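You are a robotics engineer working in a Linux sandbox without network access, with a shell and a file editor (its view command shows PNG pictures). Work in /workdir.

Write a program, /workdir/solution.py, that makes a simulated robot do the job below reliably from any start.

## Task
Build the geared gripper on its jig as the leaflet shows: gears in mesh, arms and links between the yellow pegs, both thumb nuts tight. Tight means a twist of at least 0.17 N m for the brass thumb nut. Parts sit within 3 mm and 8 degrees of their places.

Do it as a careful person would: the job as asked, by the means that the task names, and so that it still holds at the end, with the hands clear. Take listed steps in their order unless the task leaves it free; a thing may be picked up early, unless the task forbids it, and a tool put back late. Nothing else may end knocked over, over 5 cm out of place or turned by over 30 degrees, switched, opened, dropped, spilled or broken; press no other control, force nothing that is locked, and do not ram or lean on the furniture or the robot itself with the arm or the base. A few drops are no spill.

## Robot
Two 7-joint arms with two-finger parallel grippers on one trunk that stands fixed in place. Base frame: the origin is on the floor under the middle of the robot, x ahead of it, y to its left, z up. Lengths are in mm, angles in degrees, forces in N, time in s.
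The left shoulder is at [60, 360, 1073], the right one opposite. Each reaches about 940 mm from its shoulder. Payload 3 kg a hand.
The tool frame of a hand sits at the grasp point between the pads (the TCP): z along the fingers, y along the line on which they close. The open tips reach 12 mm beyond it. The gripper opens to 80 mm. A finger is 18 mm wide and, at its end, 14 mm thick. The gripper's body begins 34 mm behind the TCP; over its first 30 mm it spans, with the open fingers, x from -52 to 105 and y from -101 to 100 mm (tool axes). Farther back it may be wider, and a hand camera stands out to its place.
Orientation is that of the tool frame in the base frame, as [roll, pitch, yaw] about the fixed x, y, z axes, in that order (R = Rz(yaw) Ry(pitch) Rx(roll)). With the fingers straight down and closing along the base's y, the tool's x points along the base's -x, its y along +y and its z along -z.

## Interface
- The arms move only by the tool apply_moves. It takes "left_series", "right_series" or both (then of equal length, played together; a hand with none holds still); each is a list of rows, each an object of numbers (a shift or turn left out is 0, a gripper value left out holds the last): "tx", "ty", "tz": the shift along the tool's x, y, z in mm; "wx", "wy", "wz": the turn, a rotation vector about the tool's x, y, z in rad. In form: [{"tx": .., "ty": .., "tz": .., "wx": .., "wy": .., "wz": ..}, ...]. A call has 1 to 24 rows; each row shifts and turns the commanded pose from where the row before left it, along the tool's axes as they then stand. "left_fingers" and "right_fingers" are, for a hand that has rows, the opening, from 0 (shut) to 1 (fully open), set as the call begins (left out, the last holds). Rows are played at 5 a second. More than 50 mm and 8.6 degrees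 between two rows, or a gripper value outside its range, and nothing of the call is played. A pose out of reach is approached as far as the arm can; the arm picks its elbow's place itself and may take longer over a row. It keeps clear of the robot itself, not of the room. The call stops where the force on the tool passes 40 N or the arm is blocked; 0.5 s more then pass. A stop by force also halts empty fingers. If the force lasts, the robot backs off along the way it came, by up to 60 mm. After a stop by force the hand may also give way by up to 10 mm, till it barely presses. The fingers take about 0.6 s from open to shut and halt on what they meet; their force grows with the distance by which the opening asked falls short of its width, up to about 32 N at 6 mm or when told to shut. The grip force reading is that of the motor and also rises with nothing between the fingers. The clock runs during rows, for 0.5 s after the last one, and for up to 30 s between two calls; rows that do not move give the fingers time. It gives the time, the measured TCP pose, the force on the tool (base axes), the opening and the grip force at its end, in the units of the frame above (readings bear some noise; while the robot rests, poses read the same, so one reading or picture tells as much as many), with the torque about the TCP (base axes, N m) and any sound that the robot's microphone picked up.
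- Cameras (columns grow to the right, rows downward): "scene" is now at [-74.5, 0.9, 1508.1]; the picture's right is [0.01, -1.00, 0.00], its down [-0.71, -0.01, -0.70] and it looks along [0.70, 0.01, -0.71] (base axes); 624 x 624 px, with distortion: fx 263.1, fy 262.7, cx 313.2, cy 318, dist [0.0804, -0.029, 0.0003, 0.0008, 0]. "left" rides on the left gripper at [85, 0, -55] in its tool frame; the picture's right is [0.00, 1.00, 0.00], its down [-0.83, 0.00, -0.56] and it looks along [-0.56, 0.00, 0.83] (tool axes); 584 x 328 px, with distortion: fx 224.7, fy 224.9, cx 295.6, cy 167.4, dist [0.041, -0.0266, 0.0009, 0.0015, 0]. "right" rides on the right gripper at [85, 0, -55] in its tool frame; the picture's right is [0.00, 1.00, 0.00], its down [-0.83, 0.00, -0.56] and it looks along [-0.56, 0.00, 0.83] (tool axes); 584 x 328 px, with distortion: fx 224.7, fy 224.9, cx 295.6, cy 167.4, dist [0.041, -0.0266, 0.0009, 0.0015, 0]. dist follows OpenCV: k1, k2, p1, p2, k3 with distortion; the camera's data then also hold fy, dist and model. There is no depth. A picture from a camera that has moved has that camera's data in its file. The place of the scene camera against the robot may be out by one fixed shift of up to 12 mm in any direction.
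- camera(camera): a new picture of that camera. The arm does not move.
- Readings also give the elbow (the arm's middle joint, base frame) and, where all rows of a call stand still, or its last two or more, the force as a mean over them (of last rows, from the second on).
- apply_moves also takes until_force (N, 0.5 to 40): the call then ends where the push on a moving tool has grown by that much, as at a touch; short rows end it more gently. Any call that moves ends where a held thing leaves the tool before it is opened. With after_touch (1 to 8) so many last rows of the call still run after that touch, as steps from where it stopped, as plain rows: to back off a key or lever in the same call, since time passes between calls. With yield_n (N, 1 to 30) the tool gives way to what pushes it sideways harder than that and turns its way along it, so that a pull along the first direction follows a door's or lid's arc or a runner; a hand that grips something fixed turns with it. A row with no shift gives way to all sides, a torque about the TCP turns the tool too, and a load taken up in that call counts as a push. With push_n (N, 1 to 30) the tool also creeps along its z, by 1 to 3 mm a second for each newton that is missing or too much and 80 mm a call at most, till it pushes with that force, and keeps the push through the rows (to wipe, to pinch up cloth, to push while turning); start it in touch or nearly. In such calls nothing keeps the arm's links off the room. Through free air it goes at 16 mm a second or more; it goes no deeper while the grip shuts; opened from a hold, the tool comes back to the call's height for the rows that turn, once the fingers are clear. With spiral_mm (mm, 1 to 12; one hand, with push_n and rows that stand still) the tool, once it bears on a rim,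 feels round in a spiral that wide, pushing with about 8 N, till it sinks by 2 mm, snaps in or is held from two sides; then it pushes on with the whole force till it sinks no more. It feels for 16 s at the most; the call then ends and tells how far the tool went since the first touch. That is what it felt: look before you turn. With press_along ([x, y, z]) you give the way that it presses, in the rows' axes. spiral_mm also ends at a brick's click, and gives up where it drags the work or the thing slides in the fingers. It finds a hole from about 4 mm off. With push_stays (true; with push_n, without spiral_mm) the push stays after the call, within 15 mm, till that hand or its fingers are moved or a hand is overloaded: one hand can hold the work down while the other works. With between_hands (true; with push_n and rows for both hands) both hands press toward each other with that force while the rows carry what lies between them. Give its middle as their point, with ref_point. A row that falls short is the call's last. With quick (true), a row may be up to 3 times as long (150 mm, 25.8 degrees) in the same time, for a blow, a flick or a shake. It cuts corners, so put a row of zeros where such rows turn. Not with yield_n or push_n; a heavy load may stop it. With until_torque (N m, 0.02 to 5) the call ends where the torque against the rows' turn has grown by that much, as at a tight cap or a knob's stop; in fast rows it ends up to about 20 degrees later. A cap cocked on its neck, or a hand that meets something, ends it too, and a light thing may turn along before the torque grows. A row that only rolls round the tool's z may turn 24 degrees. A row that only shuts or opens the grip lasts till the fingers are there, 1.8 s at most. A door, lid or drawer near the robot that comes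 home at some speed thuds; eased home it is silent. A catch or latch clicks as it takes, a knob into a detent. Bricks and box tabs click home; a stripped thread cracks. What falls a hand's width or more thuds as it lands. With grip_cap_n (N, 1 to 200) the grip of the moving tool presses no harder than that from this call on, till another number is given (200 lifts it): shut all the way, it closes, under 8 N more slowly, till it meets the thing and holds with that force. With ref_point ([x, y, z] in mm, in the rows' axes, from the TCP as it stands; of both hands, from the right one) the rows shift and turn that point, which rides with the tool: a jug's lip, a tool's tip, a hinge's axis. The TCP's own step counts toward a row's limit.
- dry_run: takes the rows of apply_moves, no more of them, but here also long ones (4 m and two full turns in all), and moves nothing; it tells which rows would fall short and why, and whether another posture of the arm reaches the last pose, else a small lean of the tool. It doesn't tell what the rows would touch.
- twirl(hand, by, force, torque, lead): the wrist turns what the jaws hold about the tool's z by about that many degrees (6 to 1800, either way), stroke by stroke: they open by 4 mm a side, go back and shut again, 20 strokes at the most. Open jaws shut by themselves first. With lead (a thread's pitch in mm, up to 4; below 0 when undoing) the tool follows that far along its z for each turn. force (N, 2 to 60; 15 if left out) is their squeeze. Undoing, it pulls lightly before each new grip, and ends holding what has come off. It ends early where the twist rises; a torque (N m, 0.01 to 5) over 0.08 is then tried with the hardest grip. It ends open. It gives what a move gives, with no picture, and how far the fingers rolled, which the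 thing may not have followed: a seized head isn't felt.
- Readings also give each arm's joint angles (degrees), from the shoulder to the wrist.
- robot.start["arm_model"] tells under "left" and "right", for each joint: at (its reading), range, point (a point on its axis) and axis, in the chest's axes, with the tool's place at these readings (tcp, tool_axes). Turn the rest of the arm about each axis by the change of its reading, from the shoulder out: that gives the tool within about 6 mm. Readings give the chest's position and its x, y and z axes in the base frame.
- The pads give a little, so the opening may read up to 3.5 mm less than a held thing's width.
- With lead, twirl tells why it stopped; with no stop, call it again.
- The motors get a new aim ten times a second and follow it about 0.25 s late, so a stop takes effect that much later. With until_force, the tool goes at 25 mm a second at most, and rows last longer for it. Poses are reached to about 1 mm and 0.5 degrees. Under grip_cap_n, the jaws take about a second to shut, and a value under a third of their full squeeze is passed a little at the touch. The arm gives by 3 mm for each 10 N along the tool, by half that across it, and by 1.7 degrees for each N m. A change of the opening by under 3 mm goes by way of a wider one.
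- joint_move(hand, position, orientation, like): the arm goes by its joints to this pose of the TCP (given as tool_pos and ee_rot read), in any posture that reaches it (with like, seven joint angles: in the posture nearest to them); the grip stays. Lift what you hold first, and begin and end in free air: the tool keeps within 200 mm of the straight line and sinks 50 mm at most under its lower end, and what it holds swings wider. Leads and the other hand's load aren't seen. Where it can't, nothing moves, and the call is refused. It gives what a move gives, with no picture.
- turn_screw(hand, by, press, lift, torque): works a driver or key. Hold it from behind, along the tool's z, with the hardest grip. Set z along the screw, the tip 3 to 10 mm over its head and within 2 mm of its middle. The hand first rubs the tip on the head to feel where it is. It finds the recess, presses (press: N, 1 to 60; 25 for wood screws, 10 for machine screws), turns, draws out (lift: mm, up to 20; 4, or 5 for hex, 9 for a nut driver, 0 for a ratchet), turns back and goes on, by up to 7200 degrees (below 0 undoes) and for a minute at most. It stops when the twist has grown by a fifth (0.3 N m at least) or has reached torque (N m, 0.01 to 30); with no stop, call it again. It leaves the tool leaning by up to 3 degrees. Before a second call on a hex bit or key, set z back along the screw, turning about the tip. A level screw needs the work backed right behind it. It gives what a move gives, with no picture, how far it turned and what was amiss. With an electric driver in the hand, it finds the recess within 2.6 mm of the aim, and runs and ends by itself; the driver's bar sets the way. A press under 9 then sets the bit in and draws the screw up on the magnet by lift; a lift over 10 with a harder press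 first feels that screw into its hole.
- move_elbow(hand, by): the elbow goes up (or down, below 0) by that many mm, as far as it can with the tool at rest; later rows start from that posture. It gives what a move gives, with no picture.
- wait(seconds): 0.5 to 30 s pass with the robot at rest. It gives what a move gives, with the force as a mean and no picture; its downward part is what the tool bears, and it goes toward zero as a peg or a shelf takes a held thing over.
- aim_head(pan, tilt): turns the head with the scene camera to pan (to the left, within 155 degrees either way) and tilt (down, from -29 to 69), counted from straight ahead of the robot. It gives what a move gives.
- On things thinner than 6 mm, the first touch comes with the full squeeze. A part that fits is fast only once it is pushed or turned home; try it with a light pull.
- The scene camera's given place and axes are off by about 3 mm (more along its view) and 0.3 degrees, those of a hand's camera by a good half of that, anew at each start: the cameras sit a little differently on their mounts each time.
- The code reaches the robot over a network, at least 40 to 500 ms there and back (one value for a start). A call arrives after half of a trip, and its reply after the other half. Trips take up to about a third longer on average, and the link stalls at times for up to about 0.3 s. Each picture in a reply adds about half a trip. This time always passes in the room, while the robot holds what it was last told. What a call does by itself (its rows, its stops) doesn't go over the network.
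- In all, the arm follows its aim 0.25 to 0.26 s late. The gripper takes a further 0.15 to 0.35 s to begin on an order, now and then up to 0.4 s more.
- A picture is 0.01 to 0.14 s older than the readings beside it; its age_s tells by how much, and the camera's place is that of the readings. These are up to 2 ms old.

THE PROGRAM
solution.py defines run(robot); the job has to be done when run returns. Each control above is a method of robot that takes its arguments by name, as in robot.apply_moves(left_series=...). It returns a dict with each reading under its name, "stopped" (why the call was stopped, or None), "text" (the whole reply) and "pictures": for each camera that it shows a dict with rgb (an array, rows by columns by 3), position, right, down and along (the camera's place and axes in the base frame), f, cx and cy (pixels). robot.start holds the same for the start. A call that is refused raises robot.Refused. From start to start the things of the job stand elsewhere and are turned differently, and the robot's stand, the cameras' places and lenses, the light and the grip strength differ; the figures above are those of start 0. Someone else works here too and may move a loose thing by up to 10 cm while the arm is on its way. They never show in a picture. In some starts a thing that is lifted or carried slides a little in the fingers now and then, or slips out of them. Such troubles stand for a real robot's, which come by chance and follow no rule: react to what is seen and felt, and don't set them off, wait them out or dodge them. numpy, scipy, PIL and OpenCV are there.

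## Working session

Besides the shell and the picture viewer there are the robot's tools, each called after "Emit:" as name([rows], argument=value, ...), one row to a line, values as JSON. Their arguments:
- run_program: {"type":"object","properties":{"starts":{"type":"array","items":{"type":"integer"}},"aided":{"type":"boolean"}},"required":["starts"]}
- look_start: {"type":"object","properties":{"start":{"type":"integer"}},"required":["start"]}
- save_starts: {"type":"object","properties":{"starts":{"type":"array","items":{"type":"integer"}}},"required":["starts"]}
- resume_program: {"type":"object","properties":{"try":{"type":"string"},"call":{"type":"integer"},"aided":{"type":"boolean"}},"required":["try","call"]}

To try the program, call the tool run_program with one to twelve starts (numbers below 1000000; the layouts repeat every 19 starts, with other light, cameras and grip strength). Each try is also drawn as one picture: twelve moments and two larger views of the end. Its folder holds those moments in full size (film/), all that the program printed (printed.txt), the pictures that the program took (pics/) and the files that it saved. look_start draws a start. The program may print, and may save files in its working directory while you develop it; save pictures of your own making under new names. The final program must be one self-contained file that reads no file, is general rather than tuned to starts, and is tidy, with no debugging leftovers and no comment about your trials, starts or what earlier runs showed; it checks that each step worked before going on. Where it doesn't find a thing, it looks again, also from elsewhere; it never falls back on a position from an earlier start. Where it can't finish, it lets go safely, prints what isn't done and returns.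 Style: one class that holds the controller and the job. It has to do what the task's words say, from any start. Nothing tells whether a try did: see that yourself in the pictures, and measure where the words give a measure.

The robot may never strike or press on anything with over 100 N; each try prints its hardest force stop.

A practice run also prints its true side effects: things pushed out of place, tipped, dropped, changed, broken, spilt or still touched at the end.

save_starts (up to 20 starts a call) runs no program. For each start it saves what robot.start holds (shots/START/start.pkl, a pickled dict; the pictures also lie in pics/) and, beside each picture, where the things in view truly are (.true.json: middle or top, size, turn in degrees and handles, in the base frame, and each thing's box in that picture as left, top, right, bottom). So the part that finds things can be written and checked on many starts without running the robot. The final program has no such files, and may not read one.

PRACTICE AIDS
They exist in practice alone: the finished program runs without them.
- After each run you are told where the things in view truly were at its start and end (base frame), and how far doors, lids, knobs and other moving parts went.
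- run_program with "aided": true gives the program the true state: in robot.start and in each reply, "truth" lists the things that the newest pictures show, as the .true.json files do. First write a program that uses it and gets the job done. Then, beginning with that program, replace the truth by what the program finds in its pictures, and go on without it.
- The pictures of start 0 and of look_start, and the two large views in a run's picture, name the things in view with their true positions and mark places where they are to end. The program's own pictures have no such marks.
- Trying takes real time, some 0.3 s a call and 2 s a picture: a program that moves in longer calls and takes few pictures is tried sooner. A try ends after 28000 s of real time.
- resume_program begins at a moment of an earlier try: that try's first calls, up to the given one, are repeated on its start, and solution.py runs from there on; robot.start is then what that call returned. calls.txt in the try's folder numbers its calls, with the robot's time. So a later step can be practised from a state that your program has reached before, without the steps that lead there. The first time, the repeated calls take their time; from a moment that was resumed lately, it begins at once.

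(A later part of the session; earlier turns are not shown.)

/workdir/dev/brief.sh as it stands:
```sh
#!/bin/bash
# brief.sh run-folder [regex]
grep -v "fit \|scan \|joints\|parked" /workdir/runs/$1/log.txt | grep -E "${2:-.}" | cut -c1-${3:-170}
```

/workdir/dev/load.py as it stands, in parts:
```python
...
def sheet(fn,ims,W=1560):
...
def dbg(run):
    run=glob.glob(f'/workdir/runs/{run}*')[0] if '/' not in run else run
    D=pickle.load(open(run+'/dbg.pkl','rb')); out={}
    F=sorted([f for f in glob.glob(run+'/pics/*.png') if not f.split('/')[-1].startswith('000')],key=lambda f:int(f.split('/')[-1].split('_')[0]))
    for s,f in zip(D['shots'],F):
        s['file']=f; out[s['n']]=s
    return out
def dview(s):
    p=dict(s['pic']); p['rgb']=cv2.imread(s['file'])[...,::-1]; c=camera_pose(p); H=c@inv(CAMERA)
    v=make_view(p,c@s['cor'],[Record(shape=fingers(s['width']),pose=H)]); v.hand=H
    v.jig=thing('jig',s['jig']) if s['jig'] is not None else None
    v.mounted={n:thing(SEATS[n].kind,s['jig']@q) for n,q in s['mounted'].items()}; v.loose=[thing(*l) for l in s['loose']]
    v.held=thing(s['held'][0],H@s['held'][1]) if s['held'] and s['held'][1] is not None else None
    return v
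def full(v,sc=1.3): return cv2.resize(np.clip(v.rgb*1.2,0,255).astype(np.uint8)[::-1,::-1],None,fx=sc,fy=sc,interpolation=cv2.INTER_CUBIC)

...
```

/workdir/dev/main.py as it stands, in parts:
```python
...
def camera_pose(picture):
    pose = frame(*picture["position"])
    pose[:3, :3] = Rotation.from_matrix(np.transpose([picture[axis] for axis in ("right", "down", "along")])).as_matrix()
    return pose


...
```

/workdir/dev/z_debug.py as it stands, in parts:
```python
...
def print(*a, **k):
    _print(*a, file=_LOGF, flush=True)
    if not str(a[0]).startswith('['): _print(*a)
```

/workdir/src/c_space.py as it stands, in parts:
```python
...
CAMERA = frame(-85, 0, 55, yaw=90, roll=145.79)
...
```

Emit:
run_program(starts=[4,5,7,9,12,13], aided=true)

```text
start 4: the program ran to its end; ended at 1067 s after 574 calls; force stops 0; side effects: none; picture: runs/017_start4/film.png
truly, at the start (base frame, mm): gear arm middle [687.0, 232.0, 750.0], turned 151.0 degrees; straight link middle [721.0, 0.0, 750.0], turned 4.0 degrees; left jaw middle [804.0, -57.0, 751.0], turned 79.0 degrees; gear arm middle [730.0, 354.0, 750.0], turned 27.0 degrees; straight link middle [683.0, -69.0, 750.0], turned 5.0 degrees; right jaw middle [809.0, -158.0, 751.0], turned 52.0 degrees; drive pinion middle [703.0, -152.0, 753.0], turned -170.0 degrees; cover plate middle [801.0, 204.0, 744.0], turned -88.0 degrees; brass thumb nut middle [805.0, 284.0, 747.0], turned -137.0 degrees; brass thumb nut middle [887.0, 354.0, 747.0], turned -162.0 degrees; ink pad middle [700.0, -350.0, 808.0], turned -90.0 degrees; gripper jig middle [767.0, 90.0, 762.0], turned -90.0 degrees; gripper leaflet middle [938.0, 90.0, 889.0], turned -90.0 degrees; rubber stamp middle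 [860.0, -340.0, 839.0], turned -90.0 degrees; blue lead middle [703.0, 495.0, 743.0]; blue plug middle [792.0, 469.0, 746.0], turned -90.0 degrees
truly, at the end (base frame, mm): gear arm middle [739.0, 62.0, 768.0], turned -37.0 degrees; straight link middle [779.0, 69.0, 768.0], turned -37.0 degrees; left jaw middle [802.0, 125.0, 777.0], turned -90.0 degrees; gear arm middle [739.0, 120.0, 768.0], turned 37.0 degrees; straight link middle [780.0, 114.0, 768.0], turned 37.0 degrees; right jaw middle [801.0, 58.0, 777.0], turned -89.0 degrees; drive pinion middle [694.0, 71.0, 771.0], turned -90.0 degrees; cover plate middle [727.0, 91.0, 770.0], turned -90.0 degrees; brass thumb nut middle [749.0, 91.0, 782.0], turned -86.0 degrees; brass thumb nut middle [695.0, 105.0, 782.0], turned -112.0 degrees; test card middle [680.0, -520.0, 800.0], turned -85.0 degrees; ink pad middle [700.0, -350.0, 808.0], turned -90.0 degrees; blue lead middle [703.0, 495.0, 743.0]; red lead middle [704.0, 625.0, 743.0]
the right jaw slipped out of the fingers
front nut: tight with 0.35 N m after 6.1 turns
rear nut: tight with 0.26 N m after 6.1 turns
the gripper is built

start 5: the program ran to its end; ended at 2006 s after 1435 calls; force stops 0; side effects: none; picture: runs/017_start5/film.png
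truly, at the start (base frame, mm): gear arm middle [588.0, 123.0, 750.0], turned 8.0 degrees; straight link middle [599.0, -107.0, 750.0], turned -16.0 degrees; left jaw middle [722.0, -181.0, 751.0], turned -87.0 degrees; gear arm middle [708.0, 241.0, 750.0], turned -27.0 degrees; straight link middle [576.0, -178.0, 750.0], turned 6.0 degrees; right jaw middle [722.0, -287.0, 751.0], turned -98.0 degrees; drive pinion middle [637.0, -264.0, 753.0], turned 57.0 degrees; cover plate middle [728.0, 144.0, 744.0], turned -97.0 degrees; brass thumb nut middle [629.0, 270.0, 747.0], turned 95.0 degrees; brass thumb nut middle [839.0, 243.0, 747.0], turned -106.0 degrees; blue plug middle [692.0, 369.0, 746.0], turned -90.0 degrees; blue lead middle [603.0, 395.0, 743.0]; blue plug middle [692.0, 421.0, 746.0], turned -90.0 degrees; ink pad middle [600.0, -450.0, 808.0], turned -90.0 degrees; red plug middle [690.0, 499.0, 746.0], turned -90.0 degrees; red lead middle [604.0, 525.0, 743.0]
truly, at the end (base frame, mm): gear arm middle [639.0, 22.0, 768.0], turned 37.0 degrees; straight link middle [679.0, -30.0, 768.0], turned -37.0 degrees; left jaw middle [702.0, 25.0, 777.0], turned -93.0 degrees; gear arm middle [639.0, -36.0, 768.0], turned -37.0 degrees; straight link middle [680.0, 15.0, 768.0], turned 37.0 degrees; right jaw middle [701.0, -40.0, 777.0], turned -90.0 degrees; drive pinion middle [594.0, -27.0, 771.0], turned 135.0 degrees; cover plate middle [626.0, -7.0, 770.0], turned -90.0 degrees; brass thumb nut middle [649.0, -8.0, 782.0], turned 140.0 degrees; brass thumb nut middle [833.0, 242.0, 750.0], turned -103.0 degrees; ink pad middle [600.0, -450.0, 808.0], turned -90.0 degrees; test card middle [580.0, -620.0, 800.0], turned -85.0 degrees; red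 lead middle [604.0, 525.0, 743.0]; blue lead middle [603.0, 395.0, 743.0]; red plug middle [690.0, 499.0, 746.0], turned -90.0 degrees; blue plug middle [692.0, 421.0, 746.0], turned -90.0 degrees
the fingers shut to 0.0 mm on the right jaw
front nut: tight with 0.28 N m after 6.1 turns
no nut is to be seen
no nut is to be seen
no nut is to be seen
no nut is to be seen
no nut is to be seen
no nut is to be seen
not done: rear nut

start 7: the program ran to its end; ended at 1059 s after 529 calls; force stops 0; side effects: none; picture: runs/017_start7/film.png
truly, at the start (base frame, mm): gear arm middle [616.0, 137.0, 750.0], turned 10.0 degrees; straight link middle [662.0, -134.0, 750.0], turned 5.0 degrees; left jaw middle [644.0, -273.0, 751.0], turned 113.0 degrees; gear arm middle [648.0, 270.0, 750.0], turned 23.0 degrees; straight link middle [631.0, -190.0, 750.0], turned -162.0 degrees; right jaw middle [769.0, -159.0, 751.0], turned 53.0 degrees; drive pinion middle [583.0, -35.0, 753.0], turned 118.0 degrees; cover plate middle [767.0, 121.0, 744.0], turned -76.0 degrees; brass thumb nut middle [757.0, 226.0, 747.0], turned 169.0 degrees; brass thumb nut middle [833.0, 234.0, 747.0], turned 175.0 degrees; ink pad middle [650.0, -450.0, 808.0], turned -90.0 degrees; blue lead middle [653.0, 395.0, 743.0]; gripper jig middle [717.0, -10.0, 762.0], turned -90.0 degrees; blue plug middle [742.0, 369.0, 746.0], turned -90.0 degrees; blue plug middle [742.0, 421.0, 746.0], turned -90.0 degrees; rubber stamp middle [810.0, -440.0, 839.0], turned -90.0 degrees
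truly, at the end (base frame, mm): gear arm middle [687.0, 22.0, 768.0], turned 37.0 degrees; straight link middle [727.0, -30.0, 768.0], turned -37.0 degrees; left jaw middle [749.0, 26.0, 777.0], turned -91.0 degrees; gear arm middle [686.0, -36.0, 768.0], turned -37.0 degrees; straight link middle [727.0, 15.0, 768.0], turned 38.0 degrees; right jaw middle [749.0, -41.0, 777.0], turned -90.0 degrees; drive pinion middle [642.0, -27.0, 771.0], turned 134.0 degrees; cover plate middle [674.0, -7.0, 770.0], turned -90.0 degrees; brass thumb nut middle [696.0, -7.0, 782.0], turned -149.0 degrees; brass thumb nut middle [643.0, 7.0, 782.0], turned -129.0 degrees; ink pad middle [650.0, -450.0, 808.0], turned -90.0 degrees; test card middle [630.0, -620.0, 800.0], turned -85.0 degrees; red lead middle [654.0, 525.0, 743.0]; blue lead middle [653.0, 395.0, 743.0]; red plug middle [740.0, 499.0, 746.0], turned -90.0 degrees; blue plug middle [742.0, 421.0, 746.0], turned -90.0 degrees
front nut: tight with 0.30 N m after 6.1 turns
rear nut: tight with 0.38 N m after 6.1 turns
the gripper is built

start 9: the program ran to its end; ended at 1052 s after 642 calls; force stops 0; side effects: none; picture: runs/017_start9/film.png
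truly, at the start (base frame, mm): gear arm middle [565.0, 184.0, 750.0], turned -4.0 degrees; straight link middle [721.0, -49.0, 750.0], turned 3.0 degrees; left jaw middle [706.0, -157.0, 751.0], turned 160.0 degrees; gear arm middle [601.0, 294.0, 750.0], turned -25.0 degrees; straight link middle [636.0, -70.0, 750.0], turned -17.0 degrees; right jaw middle [557.0, -196.0, 751.0], turned -39.0 degrees; drive pinion middle [800.0, -221.0, 753.0], turned -157.0 degrees; cover plate middle [710.0, 157.0, 744.0], turned -84.0 degrees; brass thumb nut middle [707.0, 272.0, 747.0], turned 100.0 degrees; brass thumb nut middle [749.0, 322.0, 747.0], turned -158.0 degrees; ink pad middle [600.0, -400.0, 808.0], turned -90.0 degrees; blue plug middle [692.0, 419.0, 746.0], turned -90.0 degrees; blue lead middle [603.0, 445.0, 743.0]; rubber stamp middle [760.0, -390.0, 839.0], turned -90.0 degrees; gripper jig middle [667.0, 40.0, 762.0], turned -90.0 degrees; blue plug middle [692.0, 471.0, 746.0], turned -90.0 degrees
truly, at the end (base frame, mm): gear arm middle [638.0, 71.0, 768.0], turned 36.0 degrees; straight link middle [678.0, 20.0, 768.0], turned -36.0 degrees; left jaw middle [701.0, 76.0, 777.0], turned -90.0 degrees; gear arm middle [638.0, 14.0, 768.0], turned -37.0 degrees; straight link middle [678.0, 64.0, 768.0], turned 37.0 degrees; right jaw middle [701.0, 9.0, 777.0], turned -91.0 degrees; drive pinion middle [593.0, 23.0, 771.0], turned -46.0 degrees; cover plate middle [625.0, 43.0, 770.0], turned -90.0 degrees; brass thumb nut middle [647.0, 43.0, 782.0], turned 154.0 degrees; brass thumb nut middle [594.0, 57.0, 782.0], turned 158.0 degrees; ink pad middle [600.0, -400.0, 808.0], turned -90.0 degrees; test card middle [580.0, -570.0, 800.0],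 turned -85.0 degrees; blue lead middle [603.0, 445.0, 743.0]; red lead middle [604.0, 575.0, 743.0]; blue plug middle [692.0, 471.0, 746.0], turned -90.0 degrees; blue plug middle [692.0, 419.0, 746.0], turned -90.0 degrees
the fingers met something beside the link
the fingers met something beside the link
the left jaw does not go down
the cover slipped out of the fingers
front nut: tight with 0.28 N m after 6.1 turns
rear nut: tight with 0.33 N m after 6.1 turns
the gripper is built

start 12: the program ran to its end; ended at 946 s after 552 calls; force stops 0; side effects: none; picture: runs/017_start12/film.png
truly, at the start (base frame, mm): gear arm middle [589.0, 130.0, 750.0], turned -9.0 degrees; straight link middle [589.0, -125.0, 750.0], turned 127.0 degrees; left jaw middle [663.0, -156.0, 751.0], turned 174.0 degrees; gear arm middle [590.0, 201.0, 750.0], turned 1.0 degrees; straight link middle [560.0, -201.0, 750.0], turned 6.0 degrees; right jaw middle [727.0, -250.0, 751.0], turned -179.0 degrees; drive pinion middle [811.0, -266.0, 753.0], turned 59.0 degrees; cover plate middle [706.0, 130.0, 744.0], turned -95.0 degrees; brass thumb nut middle [694.0, 205.0, 747.0], turned 147.0 degrees; brass thumb nut middle [620.0, 270.0, 747.0], turned -145.0 degrees; ink pad middle [600.0, -450.0, 808.0], turned -90.0 degrees; rubber stamp middle [760.0, -440.0, 839.0], turned -90.0 degrees; blue lead middle [603.0, 395.0, 743.0]; blue plug middle [692.0, 369.0, 746.0], turned -90.0 degrees; gripper jig middle [667.0, -10.0, 762.0], turned -90.0 degrees; blue plug middle [692.0, 421.0, 746.0], turned -90.0 degrees
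truly, at the end (base frame, mm): gear arm middle [641.0, 21.0, 768.0], turned 38.0 degrees; straight link middle [680.0, -31.0, 768.0], turned -38.0 degrees; left jaw middle [702.0, 25.0, 777.0], turned -91.0 degrees; gear arm middle [641.0, -37.0, 768.0], turned -38.0 degrees; straight link middle [681.0, 14.0, 768.0], turned 38.0 degrees; right jaw middle [702.0, -42.0, 777.0], turned -90.0 degrees; drive pinion middle [596.0, -28.0, 771.0], turned 180.0 degrees; cover plate middle [628.0, -9.0, 770.0], turned -90.0 degrees; brass thumb nut middle [650.0, -8.0, 782.0], turned -155.0 degrees; brass thumb nut middle [596.0, 6.0, 782.0], turned -98.0 degrees; ink pad middle [600.0, -450.0, 808.0], turned -90.0 degrees; test card middle [580.0, -620.0, 800.0], turned -85.0 degrees; red lead middle [604.0, 525.0, 743.0]; blue lead middle [603.0, 395.0, 743.0]; red plug middle [690.0, 499.0, 746.0], turned -90.0 degrees; blue plug middle [692.0, 421.0, 746.0], turned -90.0 degrees
the pinion does not go down
front nut: tight with 0.33 N m after 6.1 turns
rear nut: tight with 0.40 N m after 6.1 turns
the gripper is built

start 13: the program ran to its end; ended at 918 s after 524 calls; force stops 0; side effects: none; picture: runs/017_start13/film.png
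truly, at the start (base frame, mm): gear arm middle [653.0, 62.0, 750.0], turned 11.0 degrees; straight link middle [626.0, -158.0, 750.0], turned -7.0 degrees; left jaw middle [751.0, -219.0, 751.0], turned -89.0 degrees; gear arm middle [636.0, 203.0, 750.0], turned 65.0 degrees; straight link middle [621.0, -237.0, 750.0], turned 174.0 degrees; right jaw middle [701.0, -318.0, 751.0], turned -6.0 degrees; drive pinion middle [767.0, -316.0, 753.0], turned -173.0 degrees; cover plate middle [750.0, 78.0, 744.0], turned 10.0 degrees; brass thumb nut middle [727.0, 162.0, 747.0], turned -168.0 degrees; brass thumb nut middle [812.0, 191.0, 747.0], turned 149.0 degrees; ink pad middle [650.0, -500.0, 808.0], turned -90.0 degrees; blue lead middle [653.0, 345.0, 743.0]; gripper jig middle [717.0, -60.0, 762.0], turned -90.0 degrees; blue plug middle [742.0, 319.0, 746.0], turned -90.0 degrees; rubber stamp middle [810.0, -490.0, 839.0], turned -90.0 degrees; blue plug middle [742.0, 371.0, 746.0], turned -90.0 degrees
truly, at the end (base frame, mm): gear arm middle [693.0, -32.0, 768.0], turned 38.0 degrees; left jaw middle [755.0, -25.0, 777.0], turned -89.0 degrees; gear arm middle [694.0, -90.0, 768.0], turned -38.0 degrees; straight link middle [734.0, -84.0, 768.0], turned -38.0 degrees; right jaw middle [756.0, -95.0, 777.0], turned -90.0 degrees; drive pinion middle [649.0, -81.0, 771.0], turned -92.0 degrees; cover plate middle [681.0, -60.0, 770.0], turned -90.0 degrees; brass thumb nut middle [649.0, -47.0, 782.0], turned -115.0 degrees; brass thumb nut middle [703.0, -61.0, 782.0], turned -123.0 degrees; ink pad middle [650.0, -500.0, 808.0], turned -90.0 degrees; red lead middle [654.0, 475.0, 743.0]; test card middle [630.0, -670.0, 800.0], turned -85.0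 degrees; blue lead middle [653.0, 345.0, 743.0]; red plug middle [740.0, 449.0, 746.0], turned -90.0 degrees; red plug middle [740.0, 501.0, 746.0], turned -90.0 degrees; blue plug middle [742.0, 371.0, 746.0], turned -90.0 degrees
front nut: tight with 0.29 N m after 6.1 turns
rear nut: tight with 0.30 N m after 6.1 turns
the gripper is built
```

```bash
cd /workdir; dev/brief.sh 017_start5 'plan|drag|reply|held|shut|RECOVER|put down|no nut' 190 | sed -n '/right jaw/,$p' | head -60; ls runs/017_start7/film
```

```text
[ 340.1 #228] plan right jaw right jaw right grasp [72.0, 27.7, 23.47, -90.0, 0.0, 0.0] at [744.37, -276.08, 762.9, -98.04, 0.0, 5.0] cost 7.6 open 56.150000000000006 VIA TABLE
[ 348.9 #234] plan right jaw right jaw right grasp [72.0, 27.7, 22.0, -90.0, 0.0, 0.0] at [732.41, -274.38, 761.46, -97.47, 0.0, 0.0] cost 6.4 open 80.0 VIA TABLE
the fingers shut to 0.0 mm on the right jaw
[ 363.1 #241] RECOVER
[ 372.5 #248] plan right jaw right jaw right grasp [16.88, 5.5, 14.5, 18.05, 0.0, 0.0] at [718.09, -222.19, 753.96, 48.26, 0.0, 0.0] cost 1.0 open 27.2 direct
[ 378.0 #251] plan right jaw right jaw right grasp [16.88, 5.5, 14.5, 18.05, 0.0, 0.0] at [718.31, -222.55, 753.96, 47.94, 0.0, 0.0] cost 0.0 open 27.2 direct
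[ 387.7 #258] held right jaw 13.2 [-17.91, -0.01, -15.13, -18.46, -0.28, -0.24] ref [-17.86, -0.01, -15.24, -18.46, -0.61, -0.12]
[ 407.0 #272] plan cover cover left grasp [-10.0, 0.0, 14.5, 0.0, 0.0, 0.0] at [718.18, 144.65, 753.96, -6.62, 0.0, 0.0] cost 1.5 open 71.2 direct
[ 412.8 #275]    reply None ['right hand out of reach, approached as far as the arm can: row 1'] [418.8, -469.2, 1001.3] F [-0.4, -0.6, -0.1] T [-0.01, 0.02, 0.02]
[ 418.4 #278] plan cover cover left grasp [-10.0, 0.0, 14.5, 0.0, 0.0, 0.0] at [718.11, 144.38, 753.96, -6.59, 0.0, 0.0] cost 0.0 open 71.2 direct
[ 428.3 #285] held cover 57.6 [10.57, 0.08, -14.29, 0.24, 0.09, 0.19] ref [10.6, 0.08, -14.23, 0.24, -0.17, 0.19]
[ 449.8 #299] plan front nut nut left grasp [0.0, 0.0, 19.5, 0.0, 0.0, 0.0] at [627.73, 269.12, 758.96, -10.41, 0.0, 0.0] cost 1.0 open 37.0 direct
[ 452.9 #301] plan front nut nut left grasp [0.0, 0.0, 19.5, 0.0, 0.0, 0.0] at [628.68, 269.6, 758.96, -2.9, 0.0, 0.0] cost 0.3 open 37.0 direct
[ 462.8 #308] held nut 23.9 [-0.34, 0.01, -19.39, 0.0, -0.37, -0.06] ref [-0.25, 0.01, -19.41, 0.0, -0.83, -0.06]
[ 472.7 #317]    reply TOUCH [] [652.8, -9.6, 799.9] F [-0.1, -0.2, 0.5] T [-0.01, 0.02, -0.02]
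[ 617.8 #383]    reply TORQUE [] [648.6, -7.8, 794.4] F [0.3, 0.3, 0.6] T [-0.01, 0.01, -0.05]
[ 627.5 #390] plan rear nut nut left grasp [-7.68, 58.36, 21.86, 7.5, 0.0, -5.0] at [779.71, 247.15, 761.31, 85.67, 0.0, -5.0] cost 14.0 open 80.0 DRAG
[ 640.6 #396] plan rear nut nut left grasp [0.0, 58.87, 21.86, 0.0, 0.0, -5.0] at [780.06, 244.6, 761.31, 87.6, 0.0, -5.0] cost 13.1 open 80.0 DRAG
[ 646.1 #397] drag nut [-110.0, 0.0, 0.0, 0.0, 0.0, 0.0]
[ 651.3 #402]    reply TOUCH [] [779.7, 245.5, 763.0] F [-1.0, 0.9, -0.6] T [0.02, -0.01, 0.04]
[ 678.9 #420]    reply None ['left hand out of reach, approached as far as the arm can: row 1'] [420.2, 470.7, 1000.7] F [0.3, -0.3, 0.0] T [-0.01, -0.01, 0.0]
[ 710.9 #447]    reply None ['right hand out of reach, approached as far as the arm can: row 1'] [420.1, -469.9, 999.6] F [-0.5, 0.1, -0.3] T [-0.03, 0.01, -0.01]
[ 719.4 #452] plan rear nut nut left grasp [0.0, 47.87, 21.86, 0.0, 0.0, -5.0] at [780.75, 241.45, 761.31, 90.07, 0.0, -5.0] cost 11.2 open 80.0 DRAG
[ 747.9 #474]    reply None ['left hand out of reach, approached as far as the arm can: row 1'] [420.0, 471.2, 1001.2] F [0.5, -0.5, -0.3] T [-0.01, 0.0, -0.01]
[ 781.0 #501]    reply None ['right hand out of reach, approached as far as the arm can: row 1'] [419.5, -470.3, 1000.7] F [0.0, 0.1, -1.2] T [0.04, -0.02, 0.04]
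[ 817.3 #528]    reply None ['left hand out of reach, approached as far as the arm can: row 1'] [420.0, 469.9, 1001.6] F [0.1, 0.7, -0.2] T [0.01, 0.01, 0.02]
no nut is to be seen
[ 833.9 #542] RECOVER
[ 854.4 #561]    reply None ['right hand out of reach, approached as far as the arm can: row 1'] [419.2, -469.5, 999.1] F [-0.1, 0.2, 0.0] T [0.01, 0.03, 0.0]
[ 878.8 #578] plan rear nut nut left grasp [0.0, 47.87, 21.86, 0.0, 0.0, -5.0] at [780.71, 242.71, 761.31, 88.38, 0.0, -5.0] cost 11.2 open 80.0 DRAG
[ 906.9 #600]    reply None ['left hand out of reach, approached as far as the arm can: row 1'] [420.8, 470.5, 1001.0] F [0.0, 1.2, -1.2] T [-0.01, -0.01, 0.02]
[ 940.2 #627]    reply None ['right hand out of reach, approached as far as the arm can: row 1'] [419.8, -470.6, 1000.8] F [-0.7, -0.5, -0.7] T [0.01, 0.03, 0.0]
[ 976.5 #654]    reply None ['left hand out of reach, approached as far as the arm can: row 1'] [419.7, 470.1, 1000.8] F [-0.4, 1.4, -0.2] T [-0.03, -0.03, 0.02]
no nut is to be seen
[ 993.1 #668] RECOVER
[1013.0 #687]    reply None ['right hand out of reach, approached as far as the arm can: row 1'] [419.4, -470.4, 1000.3] F [-0.2, -0.6, -0.2] T [0.0, -0.02, 0.04]
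[1035.2 #704] plan rear nut nut left grasp [-6.25, 47.46, 21.86, 7.5, 0.0, -5.0] at [780.37, 242.47, 761.31, 88.52, 0.0, -5.0] cost 11.2 open 80.0 DRAG
[1064.3 #726]    reply None ['left hand out of reach, approached as far as the arm can: row 1'] [420.3, 470.8, 999.7] F [0.4, 0.4, 0.0] T [-0.03, 0.04, -0.01]
[1098.0 #753]    reply None ['right hand out of reach, approached as far as the arm can: row 1'] [420.4, -469.9, 1000.1] F [0.1, 0.2, 0.2] T [0.03, 0.03, 0.0]
[1106.0 #758] plan rear nut nut left grasp [0.0, -54.0, 26.0, 0.0, 0.0, 0.0] at [774.52, 238.36, 765.46, -86.8, 0.0, 0.0] cost 11.8 open 80.0 DRAG
[1134.9 #776]    reply None ['left hand out of reach, approached as far as the arm can: row 1'] [420.9, 470.6, 1001.1] F [0.3, -0.4, -0.4] T [0.02, 0.0, 0.0]
[1167.7 #803]    reply None ['right hand out of reach, approached as far as the arm can: row 1'] [419.1, -470.7, 999.8] F [-0.4, -0.1, 0.1] T [0.02, 0.01, -0.03]
[1175.6 #808] plan rear nut nut left grasp [0.0, 47.87, 21.86, 0.0, 0.0, -5.0] at [780.83, 244.01, 761.31, 87.06, 0.0, -5.0] cost 12.2 open 80.0 DRAG
[1204.8 #830]    reply None ['left hand out of reach, approached as far as the arm can: row 1'] [419.6, 470.7, 1000.4] F [0.7, 0.4, -0.1] T [-0.04, 0.02, 0.0]
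[1239.7 #857]    reply None ['right hand out of reach, approached as far as the arm can: row 1'] [420.0, -469.9, 1000.5] F [1.0, 0.2, 0.5] T [0.02, 0.01, 0.0]
[1276.9 #884]    reply None ['left hand out of reach, approached as far as the arm can: row 1'] [419.0, 471.6, 1000.7] F [0.9, 0.6, 0.4] T [-0.03, 0.02, -0.03]
no nut is to be seen
[1295.6 #898] RECOVER
[1315.8 #917]    reply None ['right hand out of reach, approached as far as the arm can: row 1'] [419.7, -469.3, 1000.5] F [-0.4, -0.4, -0.5] T [-0.02, 0.0, -0.02]
[1340.4 #934] plan rear nut nut left grasp [-7.05, 53.54, 26.0, 7.5, 0.0, 0.0] at [774.37, 246.55, 765.46, 84.16, 0.0, 0.0] cost 11.8 open 80.0 DRAG
[1369.4 #956]    reply None ['left hand out of reach, approached as far as the arm can: row 1'] [419.5, 471.1, 1000.7] F [0.3, -0.1, 0.2] T [0.01, 0.0, -0.01]
[1405.3 #983]    reply None ['right hand out of reach, approached as far as the arm can: row 1'] [419.2, -470.8, 1000.7] F [0.4, -0.4, 0.1] T [0.04, -0.04, -0.02]
[1413.7 #988] plan rear nut nut left grasp [0.0, 47.87, 21.86, 0.0, 0.0, -5.0] at [780.53, 242.91, 761.31, 88.02, 0.0, -5.0] cost 11.2 open 80.0 DRAG
[1443.5 #1010]    reply None ['left hand out of reach, approached as far as the arm can: row 1'] [421.0, 470.5, 1000.7] F [-0.4, 0.9, 0.6] T [-0.02, 0.0, -0.02]
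[1477.4 #1037]    reply None ['right hand out of reach, approached as far as the arm can: row 1'] [419.7, -469.8, 1001.0] F [0.1, 0.4, 0.4] T [-0.03, 0.0, 0.03]
[1516.1 #1064]    reply None ['left hand out of reach, approached as far as the arm can: row 1'] [420.2, 471.7, 1000.4] F [-0.6, -0.3, 0.5] T [0.01, 0.0, 0.01]
no nut is to be seen
[1532.6 #1078] RECOVER
[1553.3 #1097]    reply None ['right hand out of reach, approached as far as the arm can: row 1'] [420.2, -469.3, 1000.6] F [-0.5, -1.1, 0.1] T [0.0, -0.03, 0.0]
[1576.2 #1114] plan rear nut nut left grasp [0.0, 47.87, 21.86, 0.0, 0.0, -5.0] at [780.62, 241.44, 761.31, 90.09, 0.0, -5.0] cost 11.2 open 80.0 DRAG
00_0s.png
01_45s.png
02_84s.png
03_126s.png
04_182s.png
05_254s.png
06_353s.png
07_488s.png
08_680s.png
09_801s.png
10_945s.png
11_1059s.png
```

View /workdir/runs/017_start7/film.png

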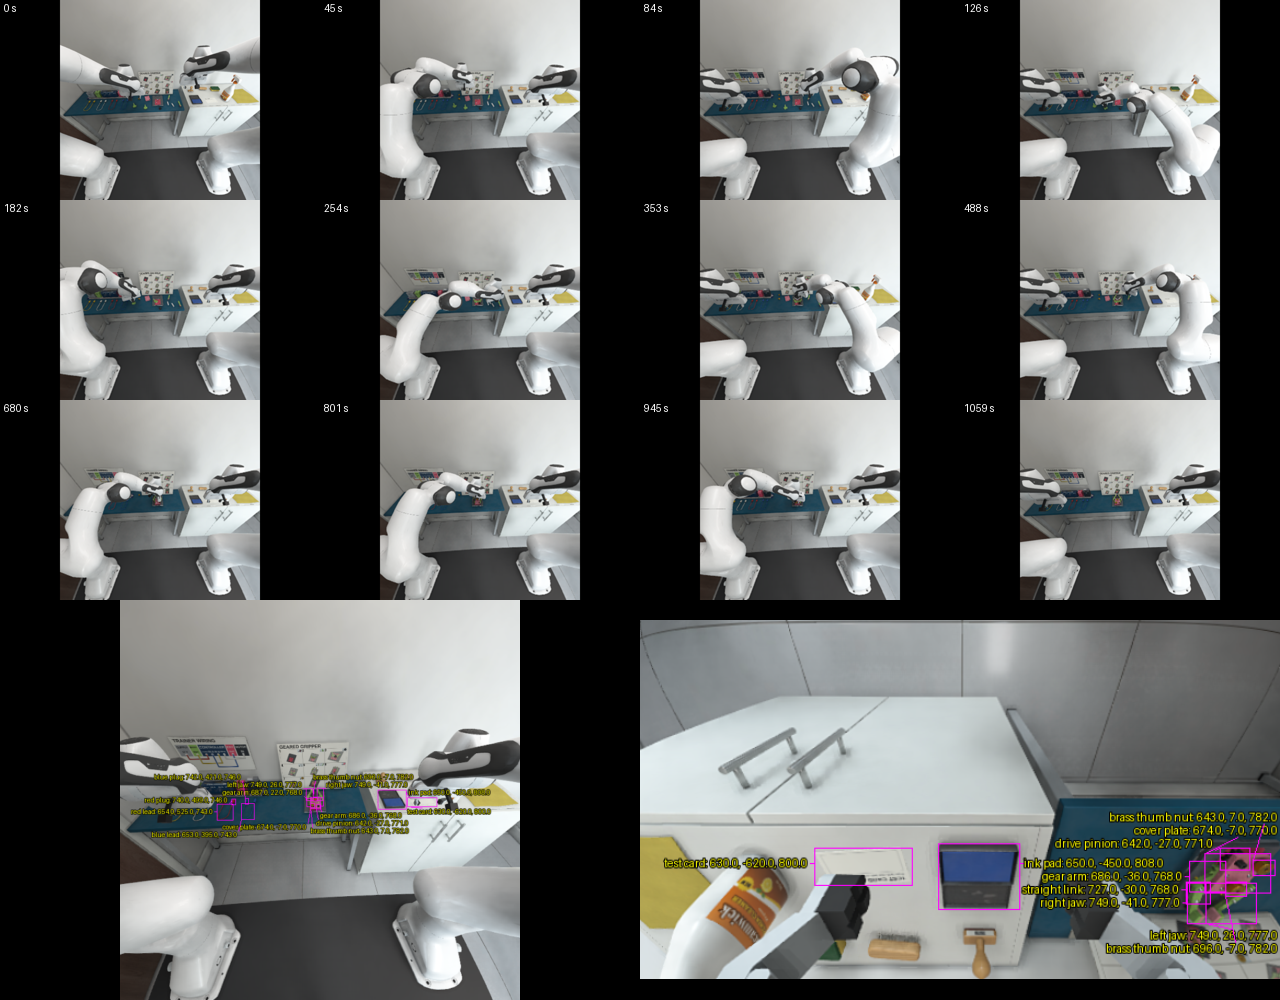

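```bash
cd /workdir/dev; python - <<'E'
from load import *
S=dbg('017_start5')
ks=[k for k in S if 388<k<456]
for k in ks: print(k,S[k]['hand'],(camera_pose(S[k]['pic'])@inv(CAMERA))[:3,3].round(),[(t['centre'],t['yaw'],t['tilt']) for t in S[k]['truth'] if 'nut' in t['name'] and t['centre'][0]>700])
ims=[]
for k in ks[:4]:
    v=dview(S[k]); ims.append(full(v,1.3))
sheet('/tmp/r.png',ims,1520)
E
sed -n '/#39[6-9]\]/,/#410/p' ../runs/017_start5/log.txt | cut -c1-200 | head -20; sed -n 400,412p ../runs/017_start5/calls.txt | cut -c1-220
```

```text
396 left [780. 249. 817.] [([839.0, 243.0, 747.0], -106.0, 0)]
405 left [670. 244. 808.] [([833.0, 242.0, 750.0], -103.0, 40)]
408 left [573. 102. 909.] [([833.0, 242.0, 750.0], -103.0, 40)]
410 left [683. 124. 910.] [([833.0, 242.0, 750.0], -103.0, 40)]
412 left [682. 263. 909.] [([833.0, 242.0, 750.0], -103.0, 40)]
414 left [571. 262. 909.] [([833.0, 242.0, 750.0], -103.0, 40)]
417 left [ 624.  463. 1018.] [([833.0, 242.0, 750.0], -103.0, 40)]
423 right [ 572. -118.  909.] [([833.0, 242.0, 750.0], -103.0, 40)]
425 right [ 683. -138.  909.] [([833.0, 242.0, 750.0], -103.0, 40)]
427 right [ 682. -276.  910.] [([833.0, 242.0, 750.0], -103.0, 40)]
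429 right [ 573. -276.  909.] [([833.0, 242.0, 750.0], -103.0, 40)]
432 right [ 620. -478. 1020.] [([833.0, 242.0, 750.0], -103.0, 40)]
435 right [ 573. -118.  908.] [([833.0, 242.0, 750.0], -103.0, 40)]
437 right [ 682. -137.  909.] [([833.0, 242.0, 750.0], -103.0, 40)]
439 right [ 683. -278.  909.] [([833.0, 242.0, 750.0], -103.0, 40)]
441 right [ 572. -278.  910.] [([833.0, 242.0, 750.0], -103.0, 40)]
444 right [ 624. -479. 1020.] [([833.0, 242.0, 750.0], -103.0, 40)]
450 left [573. 102. 909.] [([833.0, 242.0, 750.0], -103.0, 40)]
452 left [681. 123. 909.] [([833.0, 242.0, 750.0], -103.0, 40)]
[ 640.6 #396] scan left link(811,-106,-88) nut*(839,242,13)
[ 640.6 #396] plan rear nut nut left grasp [0.0, 58.87, 21.86, 0.0, 0.0, -5.0] at [780.06, 244.6, 761.31, 87.6, 0.0, -5.0] cost 13.1 open 80.0 DRAG
[ 646.1 #397] drag nut [-110.0, 0.0, 0.0, 0.0, 0.0, 0.0]
[ 651.3 #402]    reply TOUCH [] [779.7, 245.5, 763.0] F [-1.0, 0.9, -0.6] T [0.02, -0.01, 0.04]
[ 659.7 #405] scan left link(811,-106,-88)
[ 665.4 #407]    joints left [572.41, 102.35, 909.06, -0.0] [17.4, 17.0, 9.4, 122.1, -4.5, 41.1, 29.8] elbow [219.0, 297.0, 1353.0]
[ 665.4 #408] scan left link(811,-106,-88)
[ 667.2 #409]    joints left [683.11, 123.65, 909.86, 0.0] [14.2, 30.9, 7.4, 99.5, -4.5, 50.0, 23.3] elbow [284.0, 292.0, 1301.0]
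[ 667.2 #410] scan left link(811,-106,-88)
400 650.4 s apply_moves
401 651.3 s apply_moves
402 653.4 s apply_moves
403 658.4 s apply_moves
404 659.7 s apply_moves
405 659.8 s camera
406 662.2 s apply_moves
407 665.4 s apply_moves
408 665.4 s camera
409 667.2 s apply_moves
410 667.3 s camera
411 669.6 s apply_moves
412 669.6 s camera
```

View /tmp/r.png

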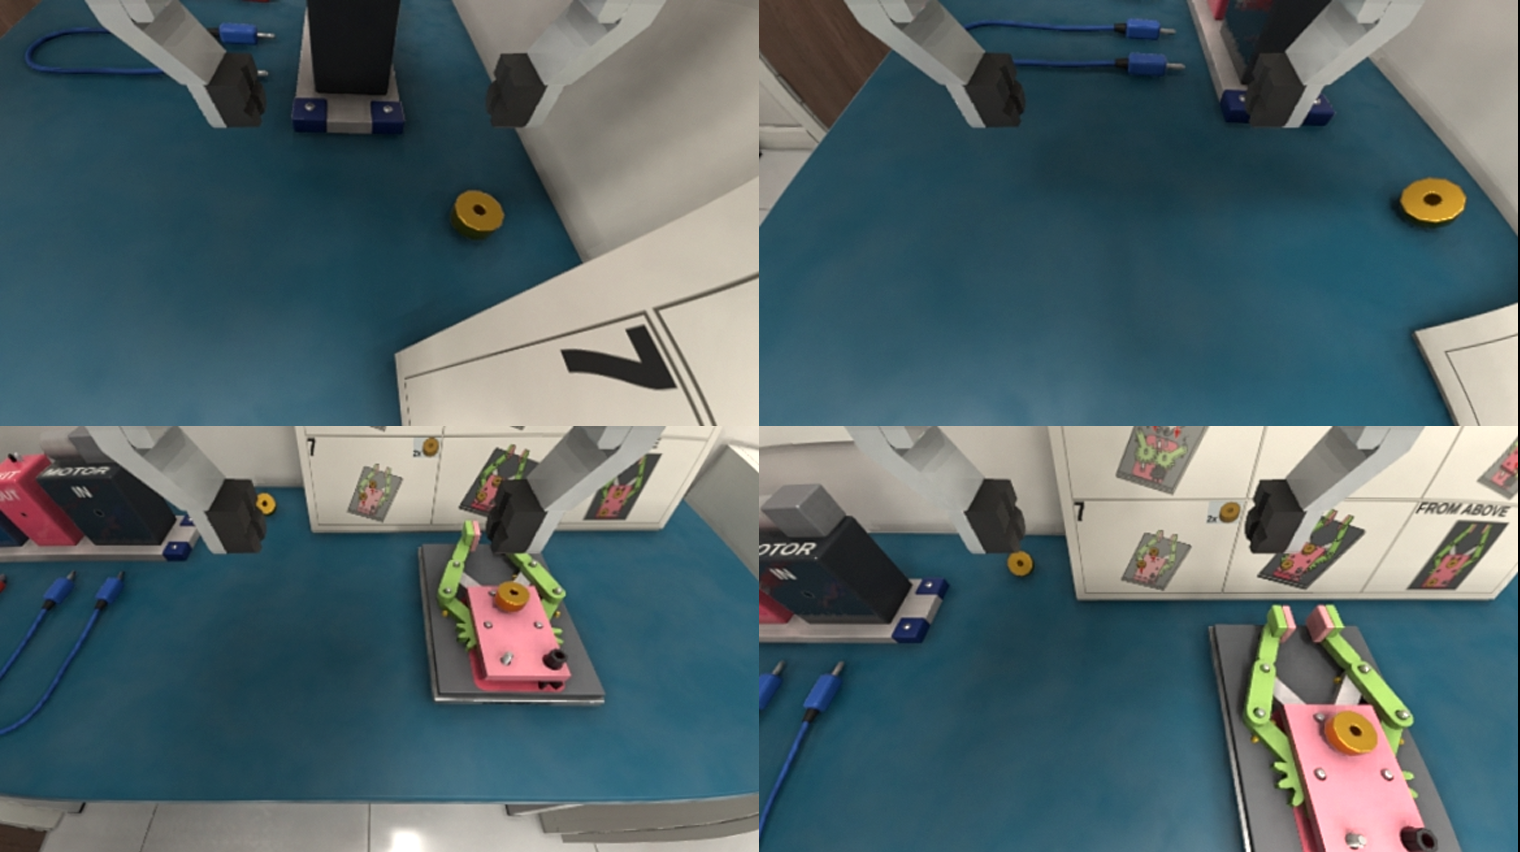

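```bash
cd /workdir; for r in 4 7 12 13 9; do echo == $r; dev/brief.sh 017_start$r 'DRAG|drag|VIA|slipped|met some|not go|RECOVER|SLID' 175 | grep -v "^\[.*plan.*cost.*VIA" ; done; for r in 4 7 12 13 9; do grep -A4 " drag " runs/017_start$r/log.txt | grep -E "scan|drag" | cut -c1-200; done
```

```text
== 4
the right jaw slipped out of the fingers
[ 506.9 #289] RECOVER
[ 575.5 #327] hold SLID [-17.54, 0.34, -14.3, -18.74, 2.88, -0.89] [([806.0, 57.0, 804.0], -88.0, 3)]
[ 832.5 #462] plan rear nut nut left grasp [0.0, 47.0, 26.0, 0.0, 0.0, 0.0] at [837.73, 349.65, 765.75, 94.95, 0.0, 0.0] cost 10.0 open 80.0 DRAG
[ 840.4 #466] plan rear nut nut left grasp [-6.13, 46.6, 26.0, 7.5, 0.0, 0.0] at [838.41, 352.06, 765.75, 92.54, 0.0, 0.0] cost 9.1 open 80.0 DRAG
[ 843.9 #467] drag nut [-101.42, -27.18, 0.0, 0.0, 0.0, 0.0]
== 7
[ 277.4 #151] hold SLID [-43.35, -0.38, -18.02, 0.32, -3.32, -0.12] [([662.0, -134.0, 750.0], 5.0, 0), ([732.0, 12.0, 801.0], 38.0, 2)]
[ 360.1 #194] plan left jaw left jaw right grasp [-9.42, 6.99, 19.0, 67.5, 0.0, 0.0] at [694.82, -274.11, 759.0, -88.93, 0.0, 0.0] cost 10.0 open 80.0 DRAG
[ 367.2 #197] plan left jaw left jaw right grasp [-9.42, 6.99, 19.0, 67.5, 0.0, 0.0] at [695.31, -273.65, 759.0, -89.39, 0.0, 0.0] cost 9.0 open 80.0 DRAG
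[ 373.9 #198] drag left jaw [14.24, 53.13, 0.0, 0.0, 0.0, 0.0]
[ 809.4 #414] plan rear nut nut left grasp [0.0, -47.0, 26.0, 0.0, 0.0, 0.0] at [795.78, 204.62, 766.0, -52.21, 0.0, 0.0] cost 11.0 open 80.0 DRAG
[ 816.9 #419] plan rear nut nut left grasp [0.0, -47.0, 26.0, 0.0, 0.0, 0.0] at [794.93, 205.25, 766.0, -52.91, 0.0, 0.0] cost 10.0 open 80.0 DRAG
[ 821.5 #420] drag nut [-96.59, -25.88, 0.0, 0.0, 0.0, 0.0]
== 12
[ 225.2 #136] plan pinion pinion right grasp [31.0, -53.69, 19.0, 30.0, 0.0, 0.0] at [749.31, -264.07, 758.82, -91.28, 0.0, 0.0] cost 14.8 open 80.0 DRAG
[ 234.3 #140] plan pinion pinion right grasp [31.0, -53.69, 19.0, 30.0, 0.0, 0.0] at [749.36, -264.05, 758.82, -91.45, 0.0, 0.0] cost 13.8 open 80.0 DRAG
[ 239.0 #141] drag pinion [-65.0, 0.0, 0.0, 0.0, 0.0, 0.0]
[ 275.0 #165] hold SLID [-1.47, 0.03, -24.52, -22.55, 3.81, -1.51] [([600.0, -31.0, 801.0], -179.0, 0)]
the pinion does not go down
[ 325.1 #199] RECOVER
== 13
== 9
[ 247.3 #159] hold SLID [1.21, -0.1, -29.49, -22.5, -0.09, -0.26] [([600.0, 21.0, 796.0], -45.0, 0)]
the fingers met something beside the link
[ 316.0 #207] RECOVER
the fingers met something beside the link
[ 329.8 #218] RECOVER
[ 379.5 #251] hold SLID [-43.59, 0.43, -17.3, -0.41, -2.26, 0.02] [([682.0, 18.0, 800.0], -36.0, 4), ([684.0, 63.0, 768.0], 39.0, 0)]
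the left jaw does not go down
[ 502.3 #330] RECOVER
the cover slipped out of the fingers
[ 635.4 #419] RECOVER
[ 843.9 #467] drag nut [-101.42, -27.18, 0.0, 0.0, 0.0, 0.0]
[ 859.4 #475] scan left link(899,210,-90) nut*(786,329,5)
[ 373.9 #198] drag left jaw [14.24, 53.13, 0.0, 0.0, 0.0, 0.0]
[ 387.9 #206] scan right right jaw(770,-159,143) cover(767,121,14) nut(758,226,0) nut(834,233,8)
[ 394.4 #209] scan right right jaw(770,-160,142) cover(767,121,14) nut(758,226,0) nut(834,233,8) left jaw(656,-230,-157)
[ 821.5 #420] drag nut [-96.59, -25.88, 0.0, 0.0, 0.0, 0.0]
[ 837.5 #428] scan left nut*(739,209,9)
[ 239.0 #141] drag pinion [-65.0, 0.0, 0.0, 0.0, 0.0, 0.0]
[ 251.7 #149] scan right left jaw(663,-155,-96) cover(706,130,-5) nut(620,270,7) nut(695,204,8) link(561,-200,6) link(590,-124,127) right jaw(559,69,30) pinion*(750,-265,14)
```

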